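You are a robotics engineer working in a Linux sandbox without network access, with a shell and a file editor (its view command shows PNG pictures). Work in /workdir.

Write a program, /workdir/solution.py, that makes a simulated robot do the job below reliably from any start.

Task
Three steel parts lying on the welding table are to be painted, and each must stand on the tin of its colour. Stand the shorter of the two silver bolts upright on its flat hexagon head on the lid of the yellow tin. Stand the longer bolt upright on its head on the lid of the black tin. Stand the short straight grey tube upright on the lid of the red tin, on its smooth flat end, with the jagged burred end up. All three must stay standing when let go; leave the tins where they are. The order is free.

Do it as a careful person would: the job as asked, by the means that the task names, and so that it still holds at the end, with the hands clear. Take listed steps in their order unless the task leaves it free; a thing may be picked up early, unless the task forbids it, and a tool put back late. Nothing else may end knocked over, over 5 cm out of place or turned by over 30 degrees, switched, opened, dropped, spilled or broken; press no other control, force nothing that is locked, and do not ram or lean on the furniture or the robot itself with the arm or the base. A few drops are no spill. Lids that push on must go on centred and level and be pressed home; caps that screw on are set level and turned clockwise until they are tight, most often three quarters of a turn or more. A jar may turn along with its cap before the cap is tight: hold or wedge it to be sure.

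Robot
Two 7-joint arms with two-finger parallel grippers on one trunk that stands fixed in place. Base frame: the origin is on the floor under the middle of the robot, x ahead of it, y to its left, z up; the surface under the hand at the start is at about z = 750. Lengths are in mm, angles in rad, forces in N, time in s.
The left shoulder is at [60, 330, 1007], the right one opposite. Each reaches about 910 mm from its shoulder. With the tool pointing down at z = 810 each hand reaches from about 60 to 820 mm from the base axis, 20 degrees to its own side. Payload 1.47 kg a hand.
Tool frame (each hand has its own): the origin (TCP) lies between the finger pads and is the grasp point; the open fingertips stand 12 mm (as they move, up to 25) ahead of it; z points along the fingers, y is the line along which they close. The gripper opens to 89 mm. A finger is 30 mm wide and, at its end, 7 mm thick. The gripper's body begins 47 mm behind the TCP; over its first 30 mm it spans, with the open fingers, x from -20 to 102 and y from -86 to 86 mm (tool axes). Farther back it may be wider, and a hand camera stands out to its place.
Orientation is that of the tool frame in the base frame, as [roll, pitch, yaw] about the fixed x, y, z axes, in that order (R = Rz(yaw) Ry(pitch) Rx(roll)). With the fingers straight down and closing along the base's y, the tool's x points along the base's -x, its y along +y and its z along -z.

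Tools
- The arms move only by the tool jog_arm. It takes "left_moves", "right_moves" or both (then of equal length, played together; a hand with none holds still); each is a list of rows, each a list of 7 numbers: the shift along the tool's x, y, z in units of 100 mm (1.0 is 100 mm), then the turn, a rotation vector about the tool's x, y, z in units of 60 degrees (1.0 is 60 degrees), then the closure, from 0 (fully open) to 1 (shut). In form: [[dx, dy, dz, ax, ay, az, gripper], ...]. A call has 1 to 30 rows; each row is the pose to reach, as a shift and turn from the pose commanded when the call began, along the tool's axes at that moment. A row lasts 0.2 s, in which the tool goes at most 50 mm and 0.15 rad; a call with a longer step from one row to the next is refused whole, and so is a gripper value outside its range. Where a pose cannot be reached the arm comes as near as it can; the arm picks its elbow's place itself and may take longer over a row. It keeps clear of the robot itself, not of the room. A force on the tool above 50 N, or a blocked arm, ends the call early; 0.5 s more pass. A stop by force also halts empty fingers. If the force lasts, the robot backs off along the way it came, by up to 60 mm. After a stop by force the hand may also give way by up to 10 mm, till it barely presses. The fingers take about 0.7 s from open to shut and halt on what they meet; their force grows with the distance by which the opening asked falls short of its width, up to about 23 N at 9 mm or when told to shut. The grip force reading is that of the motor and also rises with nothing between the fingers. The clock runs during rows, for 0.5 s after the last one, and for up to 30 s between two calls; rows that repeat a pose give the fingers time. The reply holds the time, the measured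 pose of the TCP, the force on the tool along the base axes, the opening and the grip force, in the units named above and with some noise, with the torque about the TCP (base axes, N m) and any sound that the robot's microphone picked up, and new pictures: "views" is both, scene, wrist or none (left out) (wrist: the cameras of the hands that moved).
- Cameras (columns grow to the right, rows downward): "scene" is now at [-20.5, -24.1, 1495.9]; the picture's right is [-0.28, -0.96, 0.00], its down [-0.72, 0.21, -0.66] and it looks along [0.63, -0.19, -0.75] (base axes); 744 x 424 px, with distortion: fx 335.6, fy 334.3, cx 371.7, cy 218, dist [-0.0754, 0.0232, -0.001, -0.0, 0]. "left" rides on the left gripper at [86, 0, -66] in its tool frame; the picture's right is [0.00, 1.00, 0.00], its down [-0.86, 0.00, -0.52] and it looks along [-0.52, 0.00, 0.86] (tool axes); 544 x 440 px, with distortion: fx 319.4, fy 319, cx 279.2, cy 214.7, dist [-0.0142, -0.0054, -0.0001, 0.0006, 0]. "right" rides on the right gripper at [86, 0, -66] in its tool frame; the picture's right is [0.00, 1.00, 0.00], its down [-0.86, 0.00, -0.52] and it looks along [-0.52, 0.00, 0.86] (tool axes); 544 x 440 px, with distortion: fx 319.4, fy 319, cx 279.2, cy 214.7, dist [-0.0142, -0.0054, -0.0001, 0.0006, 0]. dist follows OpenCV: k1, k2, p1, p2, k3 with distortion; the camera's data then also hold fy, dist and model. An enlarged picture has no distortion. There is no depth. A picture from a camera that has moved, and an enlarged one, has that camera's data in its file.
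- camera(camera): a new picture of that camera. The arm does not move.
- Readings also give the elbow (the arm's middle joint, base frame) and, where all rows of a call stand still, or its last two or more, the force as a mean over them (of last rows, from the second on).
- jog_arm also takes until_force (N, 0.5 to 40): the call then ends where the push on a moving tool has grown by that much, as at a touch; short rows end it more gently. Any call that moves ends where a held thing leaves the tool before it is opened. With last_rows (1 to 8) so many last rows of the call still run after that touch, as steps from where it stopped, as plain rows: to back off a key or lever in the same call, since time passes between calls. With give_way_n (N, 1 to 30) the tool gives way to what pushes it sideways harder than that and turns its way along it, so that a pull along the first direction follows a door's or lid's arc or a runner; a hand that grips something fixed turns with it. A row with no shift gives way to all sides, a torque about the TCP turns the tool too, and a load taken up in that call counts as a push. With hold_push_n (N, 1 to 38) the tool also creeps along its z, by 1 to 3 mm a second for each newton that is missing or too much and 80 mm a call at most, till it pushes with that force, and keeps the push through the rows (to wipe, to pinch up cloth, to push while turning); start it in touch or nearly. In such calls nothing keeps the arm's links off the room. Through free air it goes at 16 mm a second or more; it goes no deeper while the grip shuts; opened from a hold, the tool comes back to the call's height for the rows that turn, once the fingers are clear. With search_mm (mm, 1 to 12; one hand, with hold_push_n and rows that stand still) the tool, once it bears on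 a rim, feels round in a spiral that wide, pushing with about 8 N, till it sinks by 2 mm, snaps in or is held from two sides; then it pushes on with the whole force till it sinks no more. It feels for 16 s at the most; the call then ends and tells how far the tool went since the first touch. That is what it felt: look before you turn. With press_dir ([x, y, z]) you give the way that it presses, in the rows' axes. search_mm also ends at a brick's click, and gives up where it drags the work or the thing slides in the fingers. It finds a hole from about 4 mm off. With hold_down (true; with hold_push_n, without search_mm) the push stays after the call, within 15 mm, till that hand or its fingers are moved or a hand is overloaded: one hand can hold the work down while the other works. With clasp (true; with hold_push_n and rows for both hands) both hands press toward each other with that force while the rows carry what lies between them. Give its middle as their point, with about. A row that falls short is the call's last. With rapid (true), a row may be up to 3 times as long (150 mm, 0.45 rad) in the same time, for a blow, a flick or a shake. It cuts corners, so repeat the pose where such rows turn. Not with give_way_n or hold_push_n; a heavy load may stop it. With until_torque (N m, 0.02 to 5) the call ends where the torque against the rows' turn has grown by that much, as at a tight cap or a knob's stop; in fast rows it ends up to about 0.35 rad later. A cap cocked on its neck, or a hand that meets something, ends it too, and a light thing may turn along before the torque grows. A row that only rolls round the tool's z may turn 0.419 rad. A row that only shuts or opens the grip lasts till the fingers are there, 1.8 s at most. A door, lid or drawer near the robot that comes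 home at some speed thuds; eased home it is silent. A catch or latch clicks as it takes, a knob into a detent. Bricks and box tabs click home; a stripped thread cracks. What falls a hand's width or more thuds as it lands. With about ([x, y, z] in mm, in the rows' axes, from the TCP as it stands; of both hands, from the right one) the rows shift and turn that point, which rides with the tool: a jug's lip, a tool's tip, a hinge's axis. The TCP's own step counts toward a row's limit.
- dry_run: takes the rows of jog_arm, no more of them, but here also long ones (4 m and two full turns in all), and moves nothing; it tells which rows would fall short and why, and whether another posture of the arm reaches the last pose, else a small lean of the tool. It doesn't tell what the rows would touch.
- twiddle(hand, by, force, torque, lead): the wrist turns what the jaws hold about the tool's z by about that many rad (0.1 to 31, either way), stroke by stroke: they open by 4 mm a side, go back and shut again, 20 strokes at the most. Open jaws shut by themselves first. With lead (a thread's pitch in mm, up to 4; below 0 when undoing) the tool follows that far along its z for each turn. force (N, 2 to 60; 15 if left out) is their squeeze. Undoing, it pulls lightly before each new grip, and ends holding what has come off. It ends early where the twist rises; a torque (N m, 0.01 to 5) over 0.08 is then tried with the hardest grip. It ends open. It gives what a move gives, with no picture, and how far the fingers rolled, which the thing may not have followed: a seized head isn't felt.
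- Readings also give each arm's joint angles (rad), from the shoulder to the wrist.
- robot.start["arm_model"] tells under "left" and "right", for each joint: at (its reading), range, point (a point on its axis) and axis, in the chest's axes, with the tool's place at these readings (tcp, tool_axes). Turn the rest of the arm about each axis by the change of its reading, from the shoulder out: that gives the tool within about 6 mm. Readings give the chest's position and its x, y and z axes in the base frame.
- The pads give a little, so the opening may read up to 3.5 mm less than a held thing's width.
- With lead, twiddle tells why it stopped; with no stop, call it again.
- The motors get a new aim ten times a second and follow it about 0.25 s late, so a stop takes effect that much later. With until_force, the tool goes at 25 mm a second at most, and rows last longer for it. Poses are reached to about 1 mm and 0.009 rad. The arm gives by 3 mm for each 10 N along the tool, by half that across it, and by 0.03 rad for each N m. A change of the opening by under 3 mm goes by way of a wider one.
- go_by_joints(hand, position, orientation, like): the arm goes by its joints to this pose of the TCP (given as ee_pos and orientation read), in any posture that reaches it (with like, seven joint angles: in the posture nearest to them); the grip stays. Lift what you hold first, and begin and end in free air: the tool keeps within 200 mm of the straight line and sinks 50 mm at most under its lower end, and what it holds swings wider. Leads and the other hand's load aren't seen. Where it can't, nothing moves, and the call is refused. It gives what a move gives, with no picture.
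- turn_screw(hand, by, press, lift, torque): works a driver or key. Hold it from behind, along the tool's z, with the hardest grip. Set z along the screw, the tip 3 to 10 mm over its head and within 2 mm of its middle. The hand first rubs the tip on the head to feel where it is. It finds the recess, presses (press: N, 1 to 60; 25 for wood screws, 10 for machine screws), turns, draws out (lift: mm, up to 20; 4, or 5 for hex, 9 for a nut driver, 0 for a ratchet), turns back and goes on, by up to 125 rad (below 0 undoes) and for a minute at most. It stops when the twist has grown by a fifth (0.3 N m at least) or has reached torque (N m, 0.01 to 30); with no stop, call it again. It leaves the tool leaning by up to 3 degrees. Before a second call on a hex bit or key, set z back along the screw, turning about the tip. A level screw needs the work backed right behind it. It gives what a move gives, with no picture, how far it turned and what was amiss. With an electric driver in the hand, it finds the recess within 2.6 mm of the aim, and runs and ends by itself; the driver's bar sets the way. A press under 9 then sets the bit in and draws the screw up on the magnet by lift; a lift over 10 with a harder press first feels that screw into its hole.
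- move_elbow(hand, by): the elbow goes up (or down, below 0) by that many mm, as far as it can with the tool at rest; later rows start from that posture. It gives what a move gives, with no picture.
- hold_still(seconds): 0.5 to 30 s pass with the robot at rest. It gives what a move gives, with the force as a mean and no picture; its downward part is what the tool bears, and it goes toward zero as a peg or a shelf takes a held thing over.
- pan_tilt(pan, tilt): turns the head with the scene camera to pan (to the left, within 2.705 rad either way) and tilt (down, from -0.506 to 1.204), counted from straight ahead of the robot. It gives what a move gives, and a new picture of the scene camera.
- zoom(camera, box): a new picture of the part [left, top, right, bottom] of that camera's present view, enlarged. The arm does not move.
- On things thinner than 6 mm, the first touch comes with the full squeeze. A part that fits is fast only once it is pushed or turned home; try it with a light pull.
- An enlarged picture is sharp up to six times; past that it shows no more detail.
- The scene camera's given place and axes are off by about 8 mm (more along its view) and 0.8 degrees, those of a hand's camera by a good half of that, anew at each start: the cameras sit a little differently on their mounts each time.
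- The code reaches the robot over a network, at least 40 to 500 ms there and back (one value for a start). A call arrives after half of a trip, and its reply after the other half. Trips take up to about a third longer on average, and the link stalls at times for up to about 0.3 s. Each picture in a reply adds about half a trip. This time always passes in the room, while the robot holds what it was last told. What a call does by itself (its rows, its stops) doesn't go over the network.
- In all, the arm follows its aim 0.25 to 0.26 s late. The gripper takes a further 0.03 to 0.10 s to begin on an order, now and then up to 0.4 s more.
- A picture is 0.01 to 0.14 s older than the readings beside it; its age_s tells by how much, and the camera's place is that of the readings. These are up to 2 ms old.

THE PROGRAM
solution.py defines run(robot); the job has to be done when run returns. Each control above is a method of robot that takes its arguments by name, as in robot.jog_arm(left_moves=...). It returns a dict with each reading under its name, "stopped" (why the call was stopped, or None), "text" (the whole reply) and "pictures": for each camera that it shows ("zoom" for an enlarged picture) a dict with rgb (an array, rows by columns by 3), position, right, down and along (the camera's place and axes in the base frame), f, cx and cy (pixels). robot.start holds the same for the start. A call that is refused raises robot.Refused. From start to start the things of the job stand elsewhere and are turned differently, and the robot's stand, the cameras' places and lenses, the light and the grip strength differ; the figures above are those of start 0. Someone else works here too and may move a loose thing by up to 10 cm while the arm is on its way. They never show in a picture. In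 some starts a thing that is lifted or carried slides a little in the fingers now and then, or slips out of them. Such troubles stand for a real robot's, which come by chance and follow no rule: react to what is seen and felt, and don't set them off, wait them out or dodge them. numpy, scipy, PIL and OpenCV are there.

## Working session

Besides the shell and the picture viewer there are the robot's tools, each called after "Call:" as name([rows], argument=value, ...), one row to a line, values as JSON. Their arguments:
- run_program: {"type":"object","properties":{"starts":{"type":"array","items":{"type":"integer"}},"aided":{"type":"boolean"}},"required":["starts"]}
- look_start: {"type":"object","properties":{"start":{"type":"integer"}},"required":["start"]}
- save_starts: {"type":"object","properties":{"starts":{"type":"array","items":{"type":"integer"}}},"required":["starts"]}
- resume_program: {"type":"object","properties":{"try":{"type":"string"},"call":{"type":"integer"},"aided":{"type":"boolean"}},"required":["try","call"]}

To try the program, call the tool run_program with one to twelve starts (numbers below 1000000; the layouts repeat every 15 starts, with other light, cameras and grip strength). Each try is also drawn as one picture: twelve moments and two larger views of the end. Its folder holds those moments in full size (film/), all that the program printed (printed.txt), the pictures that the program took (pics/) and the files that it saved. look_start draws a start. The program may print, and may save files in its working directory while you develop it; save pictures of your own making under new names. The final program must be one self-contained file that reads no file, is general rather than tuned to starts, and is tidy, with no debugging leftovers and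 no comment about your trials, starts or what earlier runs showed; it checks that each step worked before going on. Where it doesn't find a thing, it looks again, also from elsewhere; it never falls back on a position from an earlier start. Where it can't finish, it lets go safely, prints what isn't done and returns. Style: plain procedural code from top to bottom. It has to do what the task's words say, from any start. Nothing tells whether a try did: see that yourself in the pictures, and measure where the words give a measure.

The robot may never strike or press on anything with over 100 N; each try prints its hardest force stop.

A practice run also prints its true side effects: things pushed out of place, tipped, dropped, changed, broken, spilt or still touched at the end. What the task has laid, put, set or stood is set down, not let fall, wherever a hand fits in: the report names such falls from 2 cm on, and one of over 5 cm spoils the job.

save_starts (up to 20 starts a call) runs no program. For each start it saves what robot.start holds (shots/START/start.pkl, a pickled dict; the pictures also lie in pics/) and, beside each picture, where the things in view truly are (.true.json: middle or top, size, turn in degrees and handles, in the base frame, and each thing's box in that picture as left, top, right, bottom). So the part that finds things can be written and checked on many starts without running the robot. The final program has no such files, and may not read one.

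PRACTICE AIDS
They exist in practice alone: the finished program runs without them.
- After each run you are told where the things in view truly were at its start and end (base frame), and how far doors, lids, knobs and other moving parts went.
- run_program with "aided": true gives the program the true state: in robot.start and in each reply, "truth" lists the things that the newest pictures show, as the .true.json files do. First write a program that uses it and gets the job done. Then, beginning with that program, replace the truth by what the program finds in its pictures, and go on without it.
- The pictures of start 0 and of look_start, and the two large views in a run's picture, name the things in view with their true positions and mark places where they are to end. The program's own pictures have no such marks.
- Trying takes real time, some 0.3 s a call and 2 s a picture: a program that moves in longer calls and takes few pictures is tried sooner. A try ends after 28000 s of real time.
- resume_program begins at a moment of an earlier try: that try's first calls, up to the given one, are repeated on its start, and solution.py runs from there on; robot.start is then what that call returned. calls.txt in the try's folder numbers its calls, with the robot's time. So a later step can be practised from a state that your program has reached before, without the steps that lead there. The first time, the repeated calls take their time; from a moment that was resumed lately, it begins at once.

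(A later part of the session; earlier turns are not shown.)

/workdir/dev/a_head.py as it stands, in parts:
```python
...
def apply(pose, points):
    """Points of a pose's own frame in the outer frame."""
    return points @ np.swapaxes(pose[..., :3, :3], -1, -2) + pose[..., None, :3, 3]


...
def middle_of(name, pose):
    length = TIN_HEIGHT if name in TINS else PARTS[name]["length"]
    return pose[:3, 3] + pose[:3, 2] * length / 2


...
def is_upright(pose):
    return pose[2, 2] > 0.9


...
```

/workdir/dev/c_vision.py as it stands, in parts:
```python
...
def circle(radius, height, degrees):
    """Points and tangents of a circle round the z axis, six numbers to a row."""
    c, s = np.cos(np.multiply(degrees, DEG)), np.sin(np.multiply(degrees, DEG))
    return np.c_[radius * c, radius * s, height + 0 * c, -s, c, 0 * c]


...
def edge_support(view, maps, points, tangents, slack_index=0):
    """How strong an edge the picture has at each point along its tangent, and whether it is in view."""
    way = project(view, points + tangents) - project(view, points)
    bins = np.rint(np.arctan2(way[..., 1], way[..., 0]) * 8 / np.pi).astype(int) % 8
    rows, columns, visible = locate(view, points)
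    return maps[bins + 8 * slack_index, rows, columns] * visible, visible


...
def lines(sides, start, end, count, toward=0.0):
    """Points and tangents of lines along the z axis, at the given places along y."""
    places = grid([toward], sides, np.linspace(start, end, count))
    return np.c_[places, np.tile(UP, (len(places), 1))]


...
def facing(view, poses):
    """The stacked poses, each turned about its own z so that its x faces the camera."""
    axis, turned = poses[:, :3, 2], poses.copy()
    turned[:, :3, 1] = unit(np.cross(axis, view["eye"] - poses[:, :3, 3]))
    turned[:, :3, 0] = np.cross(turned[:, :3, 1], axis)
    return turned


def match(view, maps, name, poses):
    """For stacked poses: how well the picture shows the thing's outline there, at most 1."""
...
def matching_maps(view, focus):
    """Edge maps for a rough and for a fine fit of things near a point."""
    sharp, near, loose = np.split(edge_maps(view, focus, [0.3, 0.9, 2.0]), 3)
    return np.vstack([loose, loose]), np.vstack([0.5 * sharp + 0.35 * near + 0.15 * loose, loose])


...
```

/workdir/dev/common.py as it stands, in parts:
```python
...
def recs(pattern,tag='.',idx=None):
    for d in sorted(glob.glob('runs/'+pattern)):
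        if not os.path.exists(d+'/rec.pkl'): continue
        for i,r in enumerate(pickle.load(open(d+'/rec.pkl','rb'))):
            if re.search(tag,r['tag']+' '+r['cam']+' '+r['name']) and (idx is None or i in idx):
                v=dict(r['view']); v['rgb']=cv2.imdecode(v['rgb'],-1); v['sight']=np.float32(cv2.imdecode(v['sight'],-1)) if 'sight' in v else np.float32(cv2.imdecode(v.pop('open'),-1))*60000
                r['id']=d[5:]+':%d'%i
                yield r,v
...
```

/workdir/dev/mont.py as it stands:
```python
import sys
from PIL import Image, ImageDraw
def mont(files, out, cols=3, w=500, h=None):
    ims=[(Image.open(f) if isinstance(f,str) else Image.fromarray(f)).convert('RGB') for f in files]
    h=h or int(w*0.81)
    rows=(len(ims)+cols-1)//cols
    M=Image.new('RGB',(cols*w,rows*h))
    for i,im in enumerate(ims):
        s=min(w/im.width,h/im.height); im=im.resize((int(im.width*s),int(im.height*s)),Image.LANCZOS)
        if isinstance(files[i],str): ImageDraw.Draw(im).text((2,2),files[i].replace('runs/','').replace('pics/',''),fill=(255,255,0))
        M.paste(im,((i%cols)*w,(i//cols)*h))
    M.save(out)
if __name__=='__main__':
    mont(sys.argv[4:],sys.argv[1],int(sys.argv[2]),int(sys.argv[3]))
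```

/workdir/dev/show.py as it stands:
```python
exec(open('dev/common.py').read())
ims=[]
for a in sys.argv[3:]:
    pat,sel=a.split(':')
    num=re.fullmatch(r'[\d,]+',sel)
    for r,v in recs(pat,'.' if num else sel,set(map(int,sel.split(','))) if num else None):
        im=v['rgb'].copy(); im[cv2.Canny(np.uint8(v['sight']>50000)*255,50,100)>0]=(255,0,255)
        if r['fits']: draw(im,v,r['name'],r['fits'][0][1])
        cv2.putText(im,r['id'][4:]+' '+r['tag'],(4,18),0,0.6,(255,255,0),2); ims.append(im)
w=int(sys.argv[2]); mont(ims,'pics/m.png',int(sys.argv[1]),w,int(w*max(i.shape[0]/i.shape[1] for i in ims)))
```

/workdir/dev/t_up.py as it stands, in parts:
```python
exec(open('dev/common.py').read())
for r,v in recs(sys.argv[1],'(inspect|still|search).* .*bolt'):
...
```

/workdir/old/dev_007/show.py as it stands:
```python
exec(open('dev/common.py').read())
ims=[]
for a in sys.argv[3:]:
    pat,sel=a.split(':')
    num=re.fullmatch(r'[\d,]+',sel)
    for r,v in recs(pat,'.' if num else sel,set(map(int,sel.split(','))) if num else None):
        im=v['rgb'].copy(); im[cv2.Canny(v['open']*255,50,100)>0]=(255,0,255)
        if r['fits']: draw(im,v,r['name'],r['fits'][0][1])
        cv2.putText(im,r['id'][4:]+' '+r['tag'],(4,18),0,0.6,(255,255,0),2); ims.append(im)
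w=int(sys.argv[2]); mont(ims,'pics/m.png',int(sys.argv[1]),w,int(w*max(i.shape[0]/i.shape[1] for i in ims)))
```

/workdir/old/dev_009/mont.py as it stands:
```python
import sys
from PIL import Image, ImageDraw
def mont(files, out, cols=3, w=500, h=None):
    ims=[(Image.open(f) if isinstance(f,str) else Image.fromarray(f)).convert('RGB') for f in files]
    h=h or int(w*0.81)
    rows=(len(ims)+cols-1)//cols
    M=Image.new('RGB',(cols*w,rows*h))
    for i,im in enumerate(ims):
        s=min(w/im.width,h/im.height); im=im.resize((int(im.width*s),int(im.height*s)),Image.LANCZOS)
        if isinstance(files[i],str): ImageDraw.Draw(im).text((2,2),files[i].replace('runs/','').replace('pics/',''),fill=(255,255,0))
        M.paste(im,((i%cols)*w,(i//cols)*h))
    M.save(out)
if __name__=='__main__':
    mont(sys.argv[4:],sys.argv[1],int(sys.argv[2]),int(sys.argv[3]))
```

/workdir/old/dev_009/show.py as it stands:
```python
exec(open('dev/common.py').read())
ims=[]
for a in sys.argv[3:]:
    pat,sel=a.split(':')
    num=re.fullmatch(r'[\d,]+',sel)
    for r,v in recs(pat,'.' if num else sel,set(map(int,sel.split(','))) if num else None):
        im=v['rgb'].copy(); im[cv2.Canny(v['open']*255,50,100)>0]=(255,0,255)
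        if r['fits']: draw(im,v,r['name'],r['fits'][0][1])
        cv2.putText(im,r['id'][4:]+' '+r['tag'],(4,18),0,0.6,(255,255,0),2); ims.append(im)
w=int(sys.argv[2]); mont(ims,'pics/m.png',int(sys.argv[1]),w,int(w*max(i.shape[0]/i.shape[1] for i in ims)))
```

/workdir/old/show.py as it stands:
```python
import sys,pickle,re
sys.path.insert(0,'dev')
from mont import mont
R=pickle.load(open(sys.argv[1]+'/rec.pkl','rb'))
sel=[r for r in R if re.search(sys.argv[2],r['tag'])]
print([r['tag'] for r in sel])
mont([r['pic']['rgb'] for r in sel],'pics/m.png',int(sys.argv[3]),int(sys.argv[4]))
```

```bash
cd /workdir; grep -v -E "^\s*[0-9.]+ +(left|right) |route" runs/018_start70/log.txt | cut -c1-220 | head -120
```

```text
   3.3    . l swing 0.01 [379.9, 429.9, 1069.9] miss 0.7 0.004 gap 88.9 0.1 F [-0.1, -0.9, 0.4] q [-0.31 -0.49  0.01  2.21  0.01  1.42 -1.7 ]  
   5.8    . r swing 0.01 [380.1, -429.3, 1070.1] miss 0.6 0.005 gap 88.7 0.1 F [0.2, -0.1, -0.3] q [-0.3  -0.49 -0.    2.21  0.    1.42 -1.35]  
   5.8 #0 search_head scene yellow tin 0.65 [ 692 -135] up  TRUE [ 691 -132  800] yaw 40 tilt 0
   8.4    . r swing 0.03 [586.0, -95.2, 968.0] miss 1.2 0.007 gap 88.7 0.1 F [-0.4, 0.4, 0.3] q [ 0.46  0.24  0.03  1.79 -0.23  0.97 -2.19]  
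   8.4 calibrate right [-0.8 -1.   3.9] 0.71
   8.4 #1 inspect right yellow tin 0.62 [ 687 -131] up  TRUE [ 691 -132  800] yaw 40 tilt 0
  11.9    . r swing 0.00 [380.9, -428.0, 1070.1] miss 1.0 0.005 gap 88.7 0.1 F [0.1, 0.3, 0.5] q [-0.3  -0.48  0.    2.2   0.    1.42 -1.34]  
  11.9 #2 search_head scene black tin 0.79 [627  54] up  TRUE [630  52 800] yaw 110 tilt 0
  14.6    . l swing 0.03 [520.7, 14.0, 967.5] miss 1.5 0.004 gap 88.9 0.1 F [0.7, 0.7, 0.2] q [ 0.64  0.2   0.03  1.83 -0.26  1.   -1.99]  
  14.6 calibrate left [-1.2 -0.  11.5] 0.69
  14.6 #3 inspect left black tin 0.64 [629  51] up  TRUE [630  52 800] yaw 110 tilt 0
  17.6    . l swing 0.00 [380.0, 430.5, 1070.6] miss 1.4 0.009 gap 88.9 0.0 F [-0.6, -0.2, 1.1] q [-0.3  -0.49 -0.    2.21  0.    1.42 -1.35]  
  17.6 #4 search_head scene red tin 0.72 [784  59] up  TRUE [785  60 800] yaw -147 tilt 0
  21.2    . l swing 0.02 [678.3, 21.9, 969.8] miss 1.7 0.003 gap 88.9 0.0 F [-0.3, -0.7, -0.6] q [ 0.5   0.68  0.02  1.11 -0.21  1.2  -2.21]  
  21.2 #5 inspect left red tin 0.61 [785  59] up  TRUE [785  60 800] yaw -147 tilt 0
  24.8    . l swing 0.00 [380.1, 429.4, 1070.4] miss 0.4 0.004 gap 88.9 0.0 F [-0.2, 0.3, 0.0] q [-0.3  -0.49 -0.    2.2   0.    1.43 -1.35]  
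  24.8 #6 search_head scene tube 0.31 [469 -54] 92; 0.28 [744   2] up  TRUE [365 180 767] yaw -90 tilt 90
  24.8 #7 search_head scene tube 0.57 [362 183] 179; 0.51 [358 182] 179  TRUE [365 180 767] yaw -90 tilt 90
  34.8    . l swing 0.03 [368.0, 221.4, 965.9] miss 0.4 0.002 gap 88.9 0.1 F [0.0, 0.2, 0.4] q [ 0.02 -0.45 -0.02  2.53  0.56  1.22 -1.99]  
  34.8 #8 inspect left tube 0.70 [365 179] -179; 0.45 [364 190] -166  TRUE [365 180 767] yaw -90 tilt 90
  37.5    . l swing 0.00 [379.8, 429.3, 1070.0] miss 0.4 0.005 gap 88.9 0.1 F [-0.1, 0.0, 0.0] q [-0.3  -0.49 -0.    2.21  0.    1.42 -1.35]  
  37.5 #9 search_head scene long bolt 0.58 [458   0] -2; 0.37 [450   1] 6  TRUE [462   0 759] yaw -90 tilt 94
  42.9    . r swing 0.06 [464.5, -39.2, 957.4] miss 0.5 0.004 gap 88.7 0.1 F [-0.1, 0.1, 0.6] q [ 0.37  0.02  0.06  2.14  0.66  0.95 -1.7 ]  
  42.9 #10 inspect right long bolt 0.66 [461   2] 1; 0.46 [461   0] 173  TRUE [462   0 759] yaw -90 tilt 94
  45.5    . r swing 0.01 [379.9, -430.4, 1070.8] miss 1.9 0.002 gap 88.7 0.1 F [-0.3, -0.5, 0.8] q [-0.29 -0.49 -0.01  2.2  -0.    1.42 -1.  ]  
  45.5 #11 search_head scene short bolt 0.46 [ 450 -138] 0; 0.28 [ 466 -139] 7  TRUE [ 454 -140  759] yaw -90 tilt 95
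  50.1    . r swing 0.01 [443.2, -177.8, 957.3] miss 0.7 0.002 gap 88.7 0.1 F [1.1, 0.3, -0.2] q [ 0.15 -0.3   0.    2.47  0.68  0.9  -1.66]  
  50.1 #12 inspect right short bolt 0.66 [ 453 -138] 0; 0.41 [ 461 -138] 1  TRUE [ 454 -140  759] yaw -90 tilt 95
  50.1 == PLAN tube right STAND lean 44 w34 cost 0.6 [365 179] -179 -> [785  59] up lid
  53.6    . r fingers [443.1, -177.3, 957.6]  gap 60.3 0.0 F [0.1, -0.9, 0.2] q [ 0.15 -0.3   0.    2.47  0.68  0.9  -1.66]  
  58.4    . r swing 0.06 [351.5, 179.3, 910.4] miss 0.5 0.004 gap 60.3 0.1 F [-0.2, 0.0, 0.4] q [ 1.21  0.34  0.06  1.92 -1.03  0.92  1.94]  
  62.1    . r jog 15 [352.5, 179.9, 837.6] miss 1.0 0.005 gap 60.3 0.1 F [-0.8, 0.0, -0.6] q [ 1.25  0.47 -0.    1.94 -1.12  0.82  2.09]  
  62.1 #13 refit18 right tube 0.65 [366 180] -179; 0.47 [366 184] -171  TRUE [365 180 767] yaw -90 tilt 90
  63.9    . r jog 3 [351.8, 179.8, 823.2] miss 1.1 0.005 gap 60.3 0.0 F [0.7, -0.5, -0.8] q [ 1.25  0.5  -0.01  1.93 -1.14  0.8   2.12]  
  66.4    . r jog 9 [353.2, 179.8, 781.7] miss 0.5 0.006 gap 60.3 0.0 F [-0.2, -0.6, 0.0] q [ 1.26  0.6  -0.03  1.91 -1.2   0.76  2.2 ]  
  69.4    . r jog 18 [352.7, 179.9, 775.4] miss 7.7 0.004 gap 60.3 0.3 F [0.5, -1.0, 1.3] q [ 1.26  0.61 -0.03  1.9  -1.2   0.76  2.22] stopped in row 12 (right hand): the force on the tool changed by as much as was aske
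  70.2    . r jog 1 [353.9, 179.9, 779.1] miss 1.1 0.003 gap 60.3 0.1 F [-0.7, 0.0, 0.5] q [ 1.26  0.6  -0.03  1.91 -1.21  0.76  2.22]  
  70.2 #14 refit8 right tube 0.40 [366 180] -179; 0.36 [389 180] -179  TRUE [365 180 767] yaw -90 tilt 90
  72.4    . r fingers [354.0, 180.0, 779.3]  gap 33.3 28.3 F [-0.8, 0.1, 0.2] q [ 1.26  0.6  -0.03  1.91 -1.21  0.76  2.22]  
  74.5    . r jog 7 [353.4, 179.6, 939.6] miss 0.8 0.002 gap 33.3 28.1 F [0.1, 0.9, -3.1] q [ 1.23  0.3   0.04  1.91 -0.98  0.94  1.88]  
  79.2    . r jog 24 [532.1, 132.3, 949.3] miss 83.5 0.425 gap 0.0 22.1 F [1.3, -0.8, -0.4] q [0.74 0.44 0.04 1.62 0.04 0.77 1.92] stopped in row 20 (right hand): the held thing left the tool; the commanded pose is now t
  79.2 LOST tube [532. 132. 949.]
  81.2    . r fingers [530.4, 134.6, 949.3]  gap 59.9 0.0 F [0.2, 0.6, 0.6] q [0.74 0.44 0.04 1.61 0.04 0.78 1.93]  
  82.9    . r jog 5 [530.2, 134.1, 1014.7] miss 0.7 0.000 gap 59.9 0.1 F [0.4, 0.0, -0.8] q [0.74 0.4  0.03 1.48 0.04 0.94 1.94]  
  84.9    . r swing 0.01 [379.4, -428.8, 1069.4] miss 1.0 0.004 gap 59.9 0.1 F [0.4, -0.1, 0.1] q [-0.3  -0.49 -0.    2.21  0.    1.42  1.1 ]  
  84.9 #15 is_still_there scene yellow tin 0.75 [ 688 -134] up; 0.05 [ 671 -101] up  TRUE [ 691 -132  800] yaw 40 tilt 0
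  84.9 #16 is_still_there scene black tin 0.80 [628  52] up  TRUE [630  52 800] yaw 110 tilt 0
  84.9 #17 is_still_there scene red tin 0.78 [784  60] up  TRUE [785  60 800] yaw -147 tilt 0
  84.9 #18 search_head scene tube 0.37 [679 365] -14; 0.35 [776 363] -165  TRUE [350 407 767] yaw -150 tilt 90
  93.5    . l swing 0.03 [649.4, 389.7, 965.7] miss 0.6 0.007 gap 88.9 0.1 F [0.4, 0.6, 0.4] q [-0.19  0.21 -0.03  1.92  0.64  0.78 -1.32]  
  93.5 #19 inspect left tube 0.44 [695 382] -17; 0.41 [695 370] -15  TRUE [350 407 767] yaw -150 tilt 90
  96.8    . l swing 0.03 [628.2, 497.4, 919.8] miss 0.8 0.004 gap 88.9 0.1 F [0.4, 0.1, -0.3] q [-0.65  0.56  0.03  1.68  1.1   1.33 -2.21]  
  96.8 #20 inspect left tube 0.42 [733 375] -21; 0.37 [690 387] -27  TRUE [350 407 767] yaw -150 tilt 90
 100.5    . l swing 0.07 [608.5, 308.8, 935.8] miss 1.2 0.004 gap 88.9 0.1 F [0.3, 0.1, 0.5] q [ 0.03  0.18  0.07  1.97 -0.25  0.84 -2.2 ]  
 100.5 #21 inspect left tube 0.35 [711 386] -49; 0.34 [715 325] 138  TRUE [350 407 767] yaw -150 tilt 90
 103.6    . l swing 0.01 [380.0, 429.2, 1070.6] miss 0.6 0.005 gap 88.9 0.1 F [0.1, 0.2, 0.4] q [-0.3  -0.49 -0.    2.21  0.    1.42 -1.35]  
 103.6 #22 is_still_there scene long bolt 0.68 [457   0] 0; 0.37 [473   0] -1  TRUE [462   0 759] yaw -90 tilt 94
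 103.6 #23 is_still_there scene short bolt 0.58 [ 450 -141] -1; 0.35 [ 463 -140] 2  TRUE [ 454 -140  759] yaw -90 tilt 95
 103.6 == PLAN tube left lay lean 0 w34 cost 2.0 [695 382] -17 -> [695 382] -100
 107.5    . l fingers [380.5, 429.4, 1069.8]  gap 47.6 0.0 F [0.3, 0.0, 0.0] q [-0.3  -0.48 -0.    2.2  -0.    1.43 -1.35]  
 109.6    . l swing 0.01 [701.8, 379.5, 910.1] miss 0.9 0.006 gap 47.6 0.1 F [-0.1, 0.4, 0.3] q [-0.08  0.66 -0.    1.28  0.01  1.21 -0.39]  
 113.5    . l jog 16 [702.3, 380.7, 833.8] miss 0.8 0.006 gap 47.6 0.0 F [-0.2, 0.1, 0.1] q [-0.07  0.73 -0.01  1.38  0.    1.03 -0.39]  
 113.5 #24 refit18 left tube 0.41 [699 370] -20; 0.35 [680 378] -20  TRUE [350 407 767] yaw -150 tilt 90
 115.4    . l jog 4 [705.6, 368.5, 820.0] miss 0.8 0.004 gap 47.6 0.1 F [0.4, -0.1, -0.3] q [-0.07  0.76  0.01  1.37 -0.    1.01 -0.42]  
 118.0    . l jog 9 [705.7, 368.0, 789.1] miss 10.7 0.009 gap 47.6 0.1 F [-0.2, -0.8, 1.1] q [-0.06  0.8   0.    1.4  -0.01  0.94 -0.41] stopped in row 9 (left hand): the force on the tool changed by as much as was asked
 119.7    . l jog 5 [705.2, 369.1, 853.2] miss 1.5 0.003 gap 47.6 0.0 F [-0.9, -0.8, -0.4] q [-0.06  0.71  0.01  1.36 -0.01  1.06 -0.41]  
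 119.7 TAKE FAILED
 121.5    . l swing 0.01 [655.4, 382.2, 966.1] miss 0.5 0.002 gap 47.6 0.0 F [0.1, 0.1, 0.9] q [-0.08  0.13 -0.01  2.12  0.14  0.36 -0.21]  
 123.0    . l fingers [655.6, 382.5, 966.1]  gap 89.0 0.1 F [-0.3, -0.1, 0.1] q [-0.08  0.13 -0.01  2.11  0.14  0.36 -0.21]  
 123.0 #25 inspect left tube 0.48 [694 384] -18; 0.42 [670 383] -23  TRUE [350 407 767] yaw -150 tilt 90
 126.4    . l swing 0.03 [706.0, 319.4, 958.3] miss 0.8 0.005 gap 89.0 0.1 F [0.6, 0.2, -0.4] q [-0.01  0.65  0.03  1.16  0.01  1.34 -1.39]  
 126.4 #26 inspect left tube 0.48 [697 363] -14; 0.37 [711 388] -44  TRUE [350 407 767] yaw -150 tilt 90
 129.4    . l swing 0.04 [610.4, 290.3, 935.7] miss 0.4 0.006 gap 89.0 0.0 F [0.0, 0.2, -0.8] q [ 0.09  0.19  0.04  1.96 -0.24  0.85 -2.17]  
 129.4 #27 inspect left tube 0.36 [705 388] -52; 0.35 [692 397] -59  TRUE [350 407 767] yaw -150 tilt 90
 132.4    . l swing 0.01 [380.2, 429.5, 1070.0] miss 0.2 0.005 gap 89.0 0.1 F [0.0, 0.4, 0.5] q [-0.29 -0.49 -0.01  2.21  0.    1.42 -1.35]  
 132.4 #28 is_still_there scene yellow tin 0.75 [ 688 -133] up; 0.05 [ 671 -100] up  TRUE [ 691 -132  800] yaw 40 tilt 0
 132.4 #29 is_still_there scene black tin 0.81 [628  52] up  TRUE [630  52 800] yaw 110 tilt 0
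 132.4 #30 is_still_there scene red tin 0.77 [784  60] up  TRUE [785  60 800] yaw -147 tilt 0
 132.4 #31 is_still_there scene tube 0.39 [682 364] -14; 0.32 [723 367] -21  TRUE [350 407 767] yaw -150 tilt 90
 136.0    . l swing 0.02 [666.2, 387.8, 966.2] miss 0.3 0.006 gap 89.0 0.0 F [0.1, 0.6, -0.3] q [-0.19  0.26 -0.02  1.85  0.62  0.78 -1.3 ]  
 136.0 #32 inspect left tube 0.46 [696 383] -18; 0.43 [693 371] -21  TRUE [350 407 767] yaw -150 tilt 90
 139.2    . l swing 0.02 [629.4, 498.4, 919.9] miss 0.3 0.002 gap 89.0 0.1 F [0.2, -0.6, -0.1] q [-0.64  0.56  0.02  1.67  1.1   1.34 -2.2 ]  
 139.2 #33 inspect left tube 0.40 [688 385] -20; 0.38 [736 392] -23  TRUE [350 407 767] yaw -150 tilt 90
 142.9    . l swing 0.06 [646.0, 340.7, 959.0] miss 0.1 0.004 gap 89.0 0.1 F [0.2, 0.0, -0.6] q [-0.07  0.41  0.06  1.52 -0.01  1.23 -2.46]  
 142.9 #34 inspect left tube 0.42 [686 365] -12; 0.38 [699 381] -34  TRUE [350 407 767] yaw -150 tilt 90
 146.3    . l swing 0.00 [379.4, 429.2, 1070.5] miss 0.9 0.003 gap 89.0 0.0 F [-0.3, 0.0, 0.3] q [-0.3  -0.49 -0.    2.21  0.    1.42 -1.35]  
 146.3 #35 is_still_there scene long bolt 0.71 [457   0] 0; 0.43 [449   0] 0  TRUE [462   0 759] yaw -90 tilt 94
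 146.3 #36 is_still_there scene short bolt 0.58 [ 450 -141] -1; 0.30 [ 466 -139] 8  TRUE [ 454 -140  759] yaw -90 tilt 95
 146.3 == PLAN tube left lay lean 0 w34 cost 1.9 [696 383] -18 -> [696 383] -100
 150.4    . l fingers [380.6, 428.9, 1069.9]  gap 47.6 0.0 F [-0.8, 0.5, 0.0] q [-0.3  -0.49 -0.    2.21  0.    1.42 -1.35]  
 152.6    . l swing 0.01 [702.7, 380.4, 909.6] miss 0.4 0.005 gap 47.6 0.1 F [0.2, -0.9, -0.1] q [-0.07  0.66 -0.01  1.28  0.    1.2  -0.41]  
 156.6    . l jog 16 [702.4, 380.4, 835.0] miss 0.6 0.004 gap 47.6 0.0 F [-0.2, -0.6, 0.8] q [-0.07  0.73 -0.01  1.38  0.01  1.04 -0.41]  
 156.6 #37 refit18 left tube 0.38 [707 379] -22; 0.34 [709 367] -20  TRUE [350 407 767] yaw -150 tilt 90
 158.4    . l jog 4 [714.0, 375.6, 819.5] miss 0.8 0.008 gap 47.6 0.0 F [0.0, 0.0, 0.3] q [-0.07  0.8   0.    1.31  0.    1.04 -0.46]  
 160.9    . l jog 9 [713.0, 376.0, 787.4] miss 9.0 0.008 gap 48.0 0.0 F [0.0, 0.0, 1.0] q [-0.07  0.83  0.    1.34 -0.    0.96 -0.46] stopped in row 9 (left hand): the force on the tool changed by as much as was asked; t
 162.7    . l jog 5 [713.7, 376.3, 851.6] miss 1.1 0.002 gap 47.8 0.1 F [-0.5, -0.2, -0.2] q [-0.07  0.75  0.    1.3  -0.01  1.09 -0.46]  
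 162.7 TAKE FAILED
 164.5    . l swing 0.01 [658.6, 396.4, 966.6] miss 0.7 0.004 gap 47.8 0.0 F [-0.1, -0.1, -0.1] q [-0.17  0.17  0.01  2.01  0.51  0.53 -0.9 ]  
 166.0    . l fingers [658.8, 396.5, 965.5]  gap 88.4 0.1 F [-0.1, 0.3, -0.2] q [-0.17  0.17  0.01  2.02  0.52  0.53 -0.9 ]  
 166.0 #38 inspect left tube 0.48 [696 383] -17; 0.41 [671 384] -24  TRUE [350 407 767] yaw -150 tilt 90
 169.4    . l swing 0.02 [706.8, 319.1, 958.8] miss 0.3 0.004 gap 88.4 0.1 F [-0.9, -0.1, 0.2] q [ 0.    0.65  0.02  1.16  0.01  1.33 -1.38]  
 169.4 #39 inspect left tube 0.48 [697 363] -14; 0.43 [700 376] -23  TRUE [350 407 767] yaw -150 tilt 90
 172.7    . l swing 0.03 [610.6, 290.1, 935.6] miss 0.2 0.002 gap 88.4 0.2 F [0.9, 0.7, 0.3] q [ 0.1   0.19  0.03  1.95 -0.25  0.85 -2.16]  
 172.7 #40 inspect left tube 0.35 [707 387] -54; 0.35 [679 361] -20  TRUE [350 407 767] yaw -150 tilt 90
 176.5    . l swing 0.00 [380.1, 428.9, 1069.9] miss 0.4 0.002 gap 88.4 0.0 F [0.0, -0.6, -0.7] q [-0.3  -0.49  0.    2.21  0.    1.42 -1.35]  
 176.5 #41 is_still_there scene yellow tin 0.75 [ 688 -134] up; 0.05 [ 671 -100] up  TRUE [ 691 -132  800] yaw 40 tilt 0
 176.5 #42 is_still_there scene black tin 0.77 [628  52] up  TRUE [630  52 800] yaw 110 tilt 0
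 176.5 #43 is_still_there scene red tin 0.72 [784  60] up  TRUE [785  60 800] yaw -147 tilt 0
 176.5 #44 is_still_there scene tube 0.40 [681 365] -14; 0.29 [706 386] -37  TRUE [350 407 767] yaw -150 tilt 90
 180.9    . l swing 0.01 [667.4, 387.9, 966.1] miss 0.4 0.002 gap 88.4 0.0 F [0.3, -0.2, -0.4] q [-0.2   0.26 -0.01  1.86  0.62  0.78 -1.31]  
 180.9 #45 inspect left tube 0.43 [737 364] -10; 0.42 [699 382] -18  TRUE [350 407 767] yaw -150 tilt 90
 184.0    . l swing 0.00 [749.9, 359.9, 969.3] miss 0.3 0.003 gap 88.4 0.0 F [0.2, 0.3, -0.1] q [-0.08  0.58  0.    1.32  0.14  0.99 -0.48]  
 184.0 #46 inspect left tube 0.42 [704 378] -25; 0.42 [705 379] -22  TRUE [350 407 767] yaw -150 tilt 90
 187.3    . l swing 0.01 [716.7, 252.8, 935.1] miss 1.0 0.005 gap 88.4 0.0 F [0.1, 0.2, -1.0] q [ 0.2   0.72  0.01  1.12 -0.26  1.31 -1.48]  
 187.3 #47 inspect left tube 0.44 [695 356] -11; 0.42 [699 360] -19  TRUE [350 407 767] yaw -150 tilt 90
 191.4    . l swing 0.02 [380.7, 429.1, 1070.2] miss 0.6 0.003 gap 88.4 0.0 F [0.6, 0.5, -0.4] q [-0.28 -0.48 -0.01  2.2  -0.    1.42 -0.99]  
 191.4 #48 is_still_there scene long bolt 0.71 [457   0] 0; 0.34 [473   0] -1  TRUE [462   0 759] yaw -90 tilt 94
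 191.4 #49 is_still_there scene short bolt 0.59 [ 450 -141] -2; 0.31 [ 466 -139] 8  TRUE [ 454 -140  759] yaw -90 tilt 95
 191.4 == PLAN tube left lay lean 0 w34 cost 2.1 [695 356] -11 -> [695 356] -100
 195.3    . l fingers [380.8, 429.2, 1070.2]  gap 48.3 0.1 F [-0.7, 0.4, -0.4] q [-0.28 -0.48 -0.01  2.2  -0.    1.42 -0.99]  
```

```bash
cd /workdir; python3 dev/show.py 3 600 018_start70:18,19,20,21,25,26,8 ; cp pics/m.png pics/m70.png; grep -E "#|PLAN|LOST|FAILED|INJECT" runs/018_start65/log.txt | cut -c1-200 | head -70
```

```text
   6.5 #0 search_head scene yellow tin 0.58 [ 787 -132] up  TRUE [ 790 -134  800] yaw 37 tilt 0
  10.4 #1 inspect right yellow tin 0.68 [ 789 -133] up  TRUE [ 790 -134  800] yaw 37 tilt 0
  14.7 #2 search_head scene black tin 0.67 [622 169] up  TRUE [620 171 800] yaw -46 tilt 0
  18.2 #3 inspect left black tin 0.72 [619 171] up  TRUE [620 171 800] yaw -46 tilt 0
  21.3 #4 search_head scene red tin 0.61 [749 147] up  TRUE [749 147 800] yaw 165 tilt 0
  25.1 #5 inspect left red tin 0.71 [748 146] up  TRUE [749 147 800] yaw 165 tilt 0
  28.2 #6 search_head scene tube 0.67 [465 178] -179; 0.45 [466 174] 173  TRUE [465 180 767] yaw -90 tilt 90
  35.3 #7 inspect left tube 0.69 [464 180] 179; 0.45 [463 189] -165  TRUE [465 180 767] yaw -90 tilt 90
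  39.3 #8 search_head scene long bolt 0.68 [563   0] 0; 0.39 [553   0] 0  TRUE [562   0 759] yaw -90 tilt 94
  43.9 #9 inspect right long bolt 0.69 [562   0] 0; 0.45 [562   0] 169  TRUE [562   0 759] yaw -90 tilt 94
  47.7 #10 search_head scene short bolt 0.47 [ 556 -137] -2; 0.24 [ 572 -138] 0  TRUE [ 554 -140  759] yaw -90 tilt 95
  52.8 #11 inspect right short bolt 0.66 [ 555 -140] 0; 0.34 [ 555 -140] 164  TRUE [ 554 -140  759] yaw -90 tilt 95
  52.8 == PLAN short bolt right lay lean 0 w14 cost 1.0 [ 555 -140] 0 -> [ 555 -140] -40
  65.0 #12 refit18 right short bolt 0.67 [ 556 -140] 0; 0.49 [ 563 -139] -4  TRUE [ 554 -140  759] yaw -90 tilt 95
  72.8 #13 refit8 right short bolt 0.56 [ 556 -139] 0; 0.43 [ 563 -139] 0  TRUE [ 554 -140  759] yaw -90 tilt 95
  91.1 #14 is_still_there scene yellow tin 0.69 [ 787 -133] up  TRUE [ 790 -134  800] yaw 37 tilt 0
  91.1 #15 is_still_there scene black tin 0.74 [620 169] up; 0.10 [587 149] up  TRUE [620 171 800] yaw -46 tilt 0
  91.1 #16 is_still_there scene red tin 0.70 [748 146] up; 0.07 [725 175] up  TRUE [749 147 800] yaw 165 tilt 0
  91.1 #17 is_still_there scene tube 0.70 [465 178] -179; 0.28 [480 178] -179  TRUE [465 180 767] yaw -90 tilt 90
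  91.1 #18 is_still_there scene long bolt 0.74 [563   0] 0; 0.45 [553   0] 0  TRUE [562   0 759] yaw -90 tilt 94
  91.1 #19 is_still_there scene short bolt 0.62 [ 554 -139] -37; 0.56 [ 554 -139] -43  TRUE [ 555 -140  759] yaw -130 tilt 95
  91.1 == PLAN short bolt right STAND lean 44 w14 cost 0.0 [ 555 -140] -40 -> [ 789 -133] up lid
 105.7 #20 refit18 right short bolt 0.66 [ 554 -139] -42; 0.64 [ 554 -140] -43  TRUE [ 555 -140  759] yaw -130 tilt 95
 114.0 #21 refit8 right short bolt 0.60 [ 553 -140] -42; 0.42 [ 559 -144] -40  TRUE [ 555 -140  759] yaw -130 tilt 95
 123.2 INJECT near short bolt
 125.0 LOST short bolt [746. -67. 933.]
 129.4 #22 is_still_there scene yellow tin 0.69 [ 787 -133] up  TRUE [ 790 -134  800] yaw 37 tilt 0
 129.4 #23 is_still_there scene black tin 0.74 [620 169] up; 0.10 [587 149] up  TRUE [620 171 800] yaw -46 tilt 0
 129.4 #24 is_still_there scene red tin 0.70 [748 146] up; 0.06 [725 174] up  TRUE [749 147 800] yaw 165 tilt 0
 129.4 #25 is_still_there scene tube 0.70 [465 178] -179; 0.41 [463 167] 166  TRUE [465 180 767] yaw -90 tilt 90
 129.4 #26 is_still_there scene long bolt 0.74 [563   0] 0; 0.45 [553   0] 0  TRUE [562   0 759] yaw -90 tilt 94
 129.4 #27 search_head scene short bolt 0.45 [760 -80] up; 0.29 [746 -79] up  TRUE [762 -81 774] yaw -134 tilt 0
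 140.1 #28 inspect left short bolt 0.54 [762 -81] up; 0.52 [761 -80] up  TRUE [762 -81 774] yaw -134 tilt 0
 140.1 == PLAN short bolt left lay lean 49 w14 cost 10.3 [762 -81] up -> [615 -80] -160
 177.9 #29 is_still_there scene yellow tin 0.69 [ 787 -133] up  TRUE [ 790 -134  800] yaw 37 tilt 0
 177.9 #30 is_still_there scene black tin 0.74 [620 169] up; 0.10 [586 145] up  TRUE [620 171 800] yaw -46 tilt 0
 177.9 #31 is_still_there scene red tin 0.70 [748 146] up; 0.07 [725 175] up  TRUE [749 147 800] yaw 165 tilt 0
 177.9 #32 is_still_there scene tube 0.70 [466 178] -179; 0.26 [480 178] -179  TRUE [465 180 767] yaw -90 tilt 90
 177.9 #33 is_still_there scene long bolt 0.72 [563   0] 0; 0.45 [553   0] 0  TRUE [562   0 759] yaw -90 tilt 94
 177.9 #34 is_still_there scene short bolt 0.64 [612 -82] -160; 0.45 [621 -79] -159  TRUE [614 -83 759] yaw 108 tilt 95
 177.9 == PLAN short bolt right STAND lean 44 w14 cost 0.0 [615 -80] -160 -> [ 789 -133] up lid
 189.2 #35 refit18 right short bolt 0.69 [614 -83] -163; 0.33 [622 -81] -159  TRUE [614 -83 759] yaw 108 tilt 95
 197.8 #36 refit8 right short bolt 0.66 [614 -83] -163; 0.29 [601 -87] -158  TRUE [614 -83 759] yaw 108 tilt 95
 209.4 #37 refit16 right yellow tin 0.54 [ 789 -135] up; 0.26 [ 857 -100] up  TRUE [ 790 -134  800] yaw 37 tilt 0
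 224.1 #38 is_still_there scene yellow tin 0.65 [ 787 -132] up  TRUE [ 790 -134  800] yaw 37 tilt 0
 224.1 #39 is_still_there scene black tin 0.74 [620 169] up; 0.10 [587 149] up  TRUE [620 171 800] yaw -46 tilt 0
 224.1 #40 is_still_there scene red tin 0.69 [748 146] up; 0.07 [725 175] up  TRUE [749 147 800] yaw 165 tilt 0
 224.1 #41 is_still_there scene tube 0.69 [465 178] -179; 0.31 [480 178] -179  TRUE [465 180 767] yaw -90 tilt 90
 224.1 #42 is_still_there scene long bolt 0.73 [563   0] 0; 0.45 [554   0] 0  TRUE [562   0 759] yaw -90 tilt 94
 224.1 #43 is_still_there scene short bolt 0.60 [ 788 -134] up lid; 0.33 [ 791 -135] up lid  TRUE [ 790 -135  874] yaw -46 tilt 0
 224.1 == PLAN tube right STAND lean 44 w34 cost 0.6 [464 180] 179 -> [748 146] up lid
 238.2 #44 refit18 right tube 0.66 [465 180] 179; 0.38 [464 167] 170  TRUE [465 180 767] yaw -90 tilt 90
 247.3 #45 refit8 right tube 0.38 [465 180] 179; 0.37 [479 180] -179  TRUE [465 180 767] yaw -90 tilt 90
 259.2 INJECT near tube
 261.2 LOST tube [674. 150. 959.]
 266.1 #46 is_still_there scene yellow tin 0.64 [ 787 -132] up  TRUE [ 790 -134  800] yaw 37 tilt 0
 266.1 #47 is_still_there scene black tin 0.74 [617 170] up  TRUE [616 172 800] yaw -46 tilt 0
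 266.1 #48 is_still_there scene red tin 0.69 [748 146] up  TRUE [749 147 800] yaw 165 tilt 0
 266.1 #49 search_head scene tube 0.33 [778 359] -14; 0.33 [722 159] -178 lid  TRUE [675 162 805] yaw -173 tilt 0
 276.8 #50 inspect left tube 0.45 [794 383] -18; 0.43 [790 373] -21  TRUE [675 162 805] yaw -173 tilt 0
 279.5 #51 inspect left tube 0.46 [793 383] -17; 0.41 [769 382] -22  TRUE [675 162 805] yaw -173 tilt 0
 284.2 #52 inspect left tube 0.34 [780 393] -23; 0.31 [824 395] -20  TRUE [675 162 805] yaw -173 tilt 0
 287.9 #53 is_still_there scene long bolt 0.74 [563   0] 0; 0.39 [581   0] 0  TRUE [562   0 759] yaw -90 tilt 94
 287.9 #54 is_still_there scene short bolt 0.61 [ 785 -133] up lid; 0.61 [ 787 -133] up lid  TRUE [ 790 -135  874] yaw -46 tilt 0
 287.9 == PLAN tube left lay lean -20 w34 cost 4.5 [793 383] -17 -> [464 180] -140
 300.5 #55 refit18 left tube 0.32 [812 397] -22; 0.31 [762 394] -22  TRUE [675 162 805] yaw -173 tilt 0
 307.4 TAKE FAILED
 311.4 #56 inspect left tube 0.47 [793 383] -18; 0.41 [769 383] -24  TRUE [675 162 805] yaw -173 tilt 0
 315.0 #57 inspect left tube 0.44 [789 364] -13; 0.41 [806 384] -39  TRUE [675 162 805] yaw -173 tilt 0
 319.2 #58 inspect left tube 0.36 [824 395] -20; 0.35 [821 379] -21  TRUE [675 162 805] yaw -173 tilt 0
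```

View /workdir/pics/m70.png

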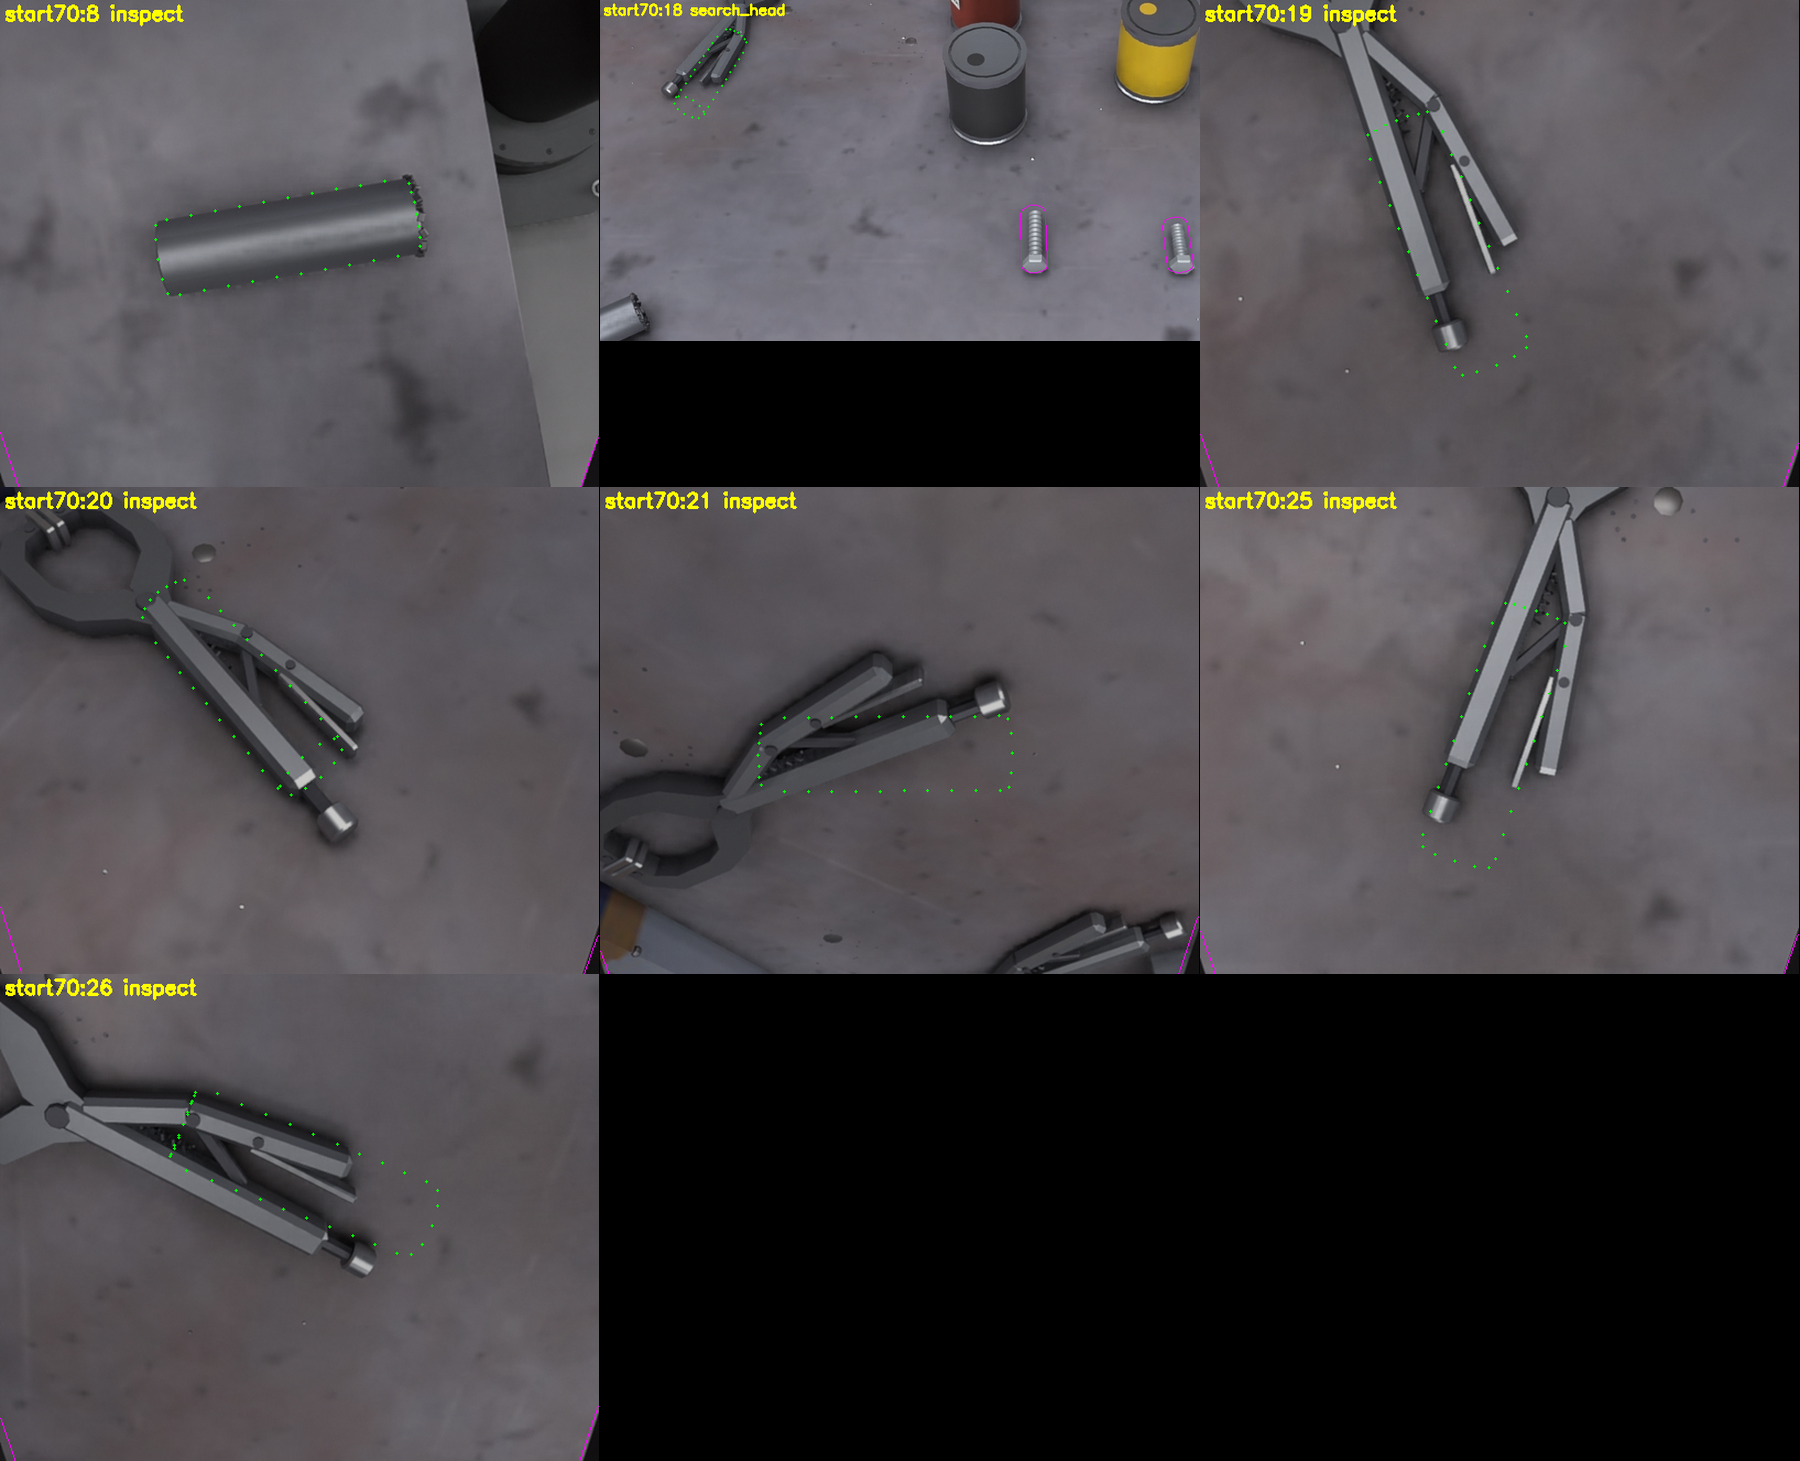

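```bash
cd /workdir; nproc; cat > dev/t_tube.py <<'E'
exec(open('dev/common.py').read())
from multiprocessing import Pool
cv2.setNumThreads(1)
def work(d):
    out=[]
    for r,v in recs(d,'(inspect|still|search).* tube'):
        t=r['truth'].get('tube')
        for k,(q,p) in enumerate(r['fits'][:4]):
            if q<0.25: continue
            mid=middle_of('tube',p)
            err=np.linalg.norm(mid-t['centre']) if t else 999
            if err<60 and (k>0 or err>14): lab='near'
            else: lab='true' if err<60 else 'false'
            fine=matching_maps(v,mid)[1]
            q2=match(v,fine,'tube',p[None])[0]; m=MEANS[0].copy()
            f=facing(v,p[None])[0]
            inner=np.vstack([circle(17,z,np.arange(-48,49,8))[:,:3] for z in range(9,100,10)])
            s,vis=edge_support(v,fine,apply(f,inner),f[:3,2],0)
            s2,_=edge_support(v,fine,apply(f,inner),f[:3,2],1)
            sd=[ (lambda a:a[0].sum()/max(a[1].sum(),1))(edge_support(v,fine,apply(f,lines([y],3,100,10)[:,:3]),f[:3,2],1)) for y in (-16.7,16.7)]
            out.append((lab,r['tag'],r['cam']=='scene',is_upright(p),r['id'],q,*m,s.sum()/max(vis.sum(),1),s2.sum()/max(vis.sum(),1),min(sd)))
    return out
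ds=[d[5:] for d in sorted(glob.glob('runs/0*')) if d[5:8]>='006']
with Pool(os.cpu_count()) as P: R=sum(P.map(work,ds),[])
pickle.dump(R,open('/tmp/tube.pkl','wb'))
import collections; D=collections.defaultdict(list)
for r in R:
    if r[0]!='near': D[r[0],'scene' if r[2] else 'hand','up' if r[3] else 'lie'].append(r[5:])
print('q side foot burr -jag -ring -beyond inner innerloose minside')
for k in sorted(D):
    print(k,len(D[k])); print(np.percentile(D[k],[0,5,50,95,100],axis=0))
E
time python3 dev/t_tube.py
```

```text
2
q side foot burr -jag -ring -beyond inner innerloose minside
('false', 'hand', 'lie') 635
[[0.25 0.   0.   0.36 0.   0.   0.   0.02 0.05 0.  ]
 [0.28 0.34 0.   0.48 0.   0.02 0.01 0.23 0.36 0.1 ]
 [0.39 0.56 0.13 0.66 0.09 0.11 0.06 0.42 0.6  0.56]
 [0.45 0.73 0.53 0.81 0.43 0.21 0.18 0.53 0.74 0.79]
 [0.48 0.79 0.93 0.92 0.52 0.3  0.29 0.6  0.79 0.85]]
('false', 'hand', 'up') 73
[[0.25 0.11 0.   0.22 0.   0.   0.   0.01 0.03 0.06]
 [0.25 0.29 0.   0.29 0.01 0.   0.01 0.05 0.12 0.15]
 [0.28 0.52 0.12 0.47 0.1  0.07 0.15 0.22 0.34 0.57]
 [0.33 0.65 0.3  0.64 0.39 0.26 0.34 0.5  0.7  0.78]
 [0.35 0.68 0.39 0.69 0.58 0.34 0.36 0.55 0.75 0.81]]
('false', 'scene', 'lie') 337
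[[0.25 0.02 0.   0.14 0.   0.   0.   0.   0.   0.  ]
 [0.27 0.05 0.   0.32 0.   0.   0.   0.03 0.07 0.  ]
 [0.34 0.33 0.08 0.62 0.03 0.08 0.05 0.16 0.3  0.16]
 [0.45 0.72 0.83 0.89 0.27 0.23 0.23 0.5  0.71 0.75]
 [0.55 0.86 0.9  0.91 0.42 0.32 0.53 0.6  0.79 0.94]]
('false', 'scene', 'up') 8
[[0.28 0.32 0.   0.02 0.   0.   0.02 0.01 0.06 0.02]
 [0.28 0.33 0.   0.08 0.   0.   0.02 0.02 0.07 0.04]
 [0.3  0.4  0.   0.65 0.   0.07 0.06 0.05 0.11 0.33]
 [0.45 0.75 0.16 0.82 0.12 0.18 0.19 0.17 0.33 0.7 ]
 [0.46 0.79 0.17 0.85 0.18 0.19 0.22 0.23 0.43 0.79]]
('true', 'hand', 'lie') 84
[[0.62 0.5  0.75 0.81 0.31 0.   0.   0.32 0.44 0.51]
 [0.64 0.62 0.78 0.83 0.34 0.   0.01 0.35 0.47 0.61]
 [0.7  0.73 0.85 0.88 0.4  0.   0.03 0.37 0.51 0.72]
 [0.75 0.81 0.89 0.91 0.45 0.01 0.1  0.46 0.6  0.81]
 [0.79 0.92 0.93 0.92 0.53 0.12 0.19 0.52 0.66 0.93]]
('true', 'hand', 'up') 13
[[0.57 0.57 0.52 0.85 0.19 0.01 0.1  0.01 0.02 0.57]
 [0.58 0.64 0.56 0.85 0.2  0.01 0.2  0.01 0.03 0.6 ]
 [0.65 0.8  0.65 0.88 0.24 0.02 0.34 0.03 0.07 0.77]
 [0.69 0.87 0.84 0.9  0.4  0.04 0.53 0.09 0.16 0.89]
 [0.71 0.87 0.88 0.91 0.45 0.06 0.6  0.11 0.19 0.89]]
('true', 'scene', 'lie') 308
[[0.42 0.37 0.   0.27 0.   0.   0.   0.19 0.28 0.52]
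 [0.58 0.7  0.62 0.76 0.35 0.   0.08 0.23 0.34 0.67]
 [0.68 0.81 0.82 0.88 0.43 0.   0.18 0.28 0.41 0.74]
 [0.72 0.86 0.87 0.92 0.5  0.01 0.24 0.42 0.57 0.82]
 [0.76 0.89 0.91 0.93 0.63 0.02 0.36 0.61 0.75 0.9 ]]
('true', 'scene', 'up') 115
[[0.55 0.62 0.42 0.84 0.21 0.01 0.15 0.   0.01 0.71]
 [0.57 0.7  0.61 0.86 0.25 0.01 0.2  0.01 0.03 0.73]
 [0.64 0.78 0.67 0.89 0.32 0.03 0.33 0.03 0.07 0.8 ]
 [0.69 0.89 0.74 0.92 0.42 0.06 0.48 0.09 0.16 0.9 ]
 [0.7  0.9  0.77 0.93 0.55 0.08 0.51 0.15 0.27 0.9 ]]
real	2m19.234s
user	3m6.738s
sys	0m13.770s
```

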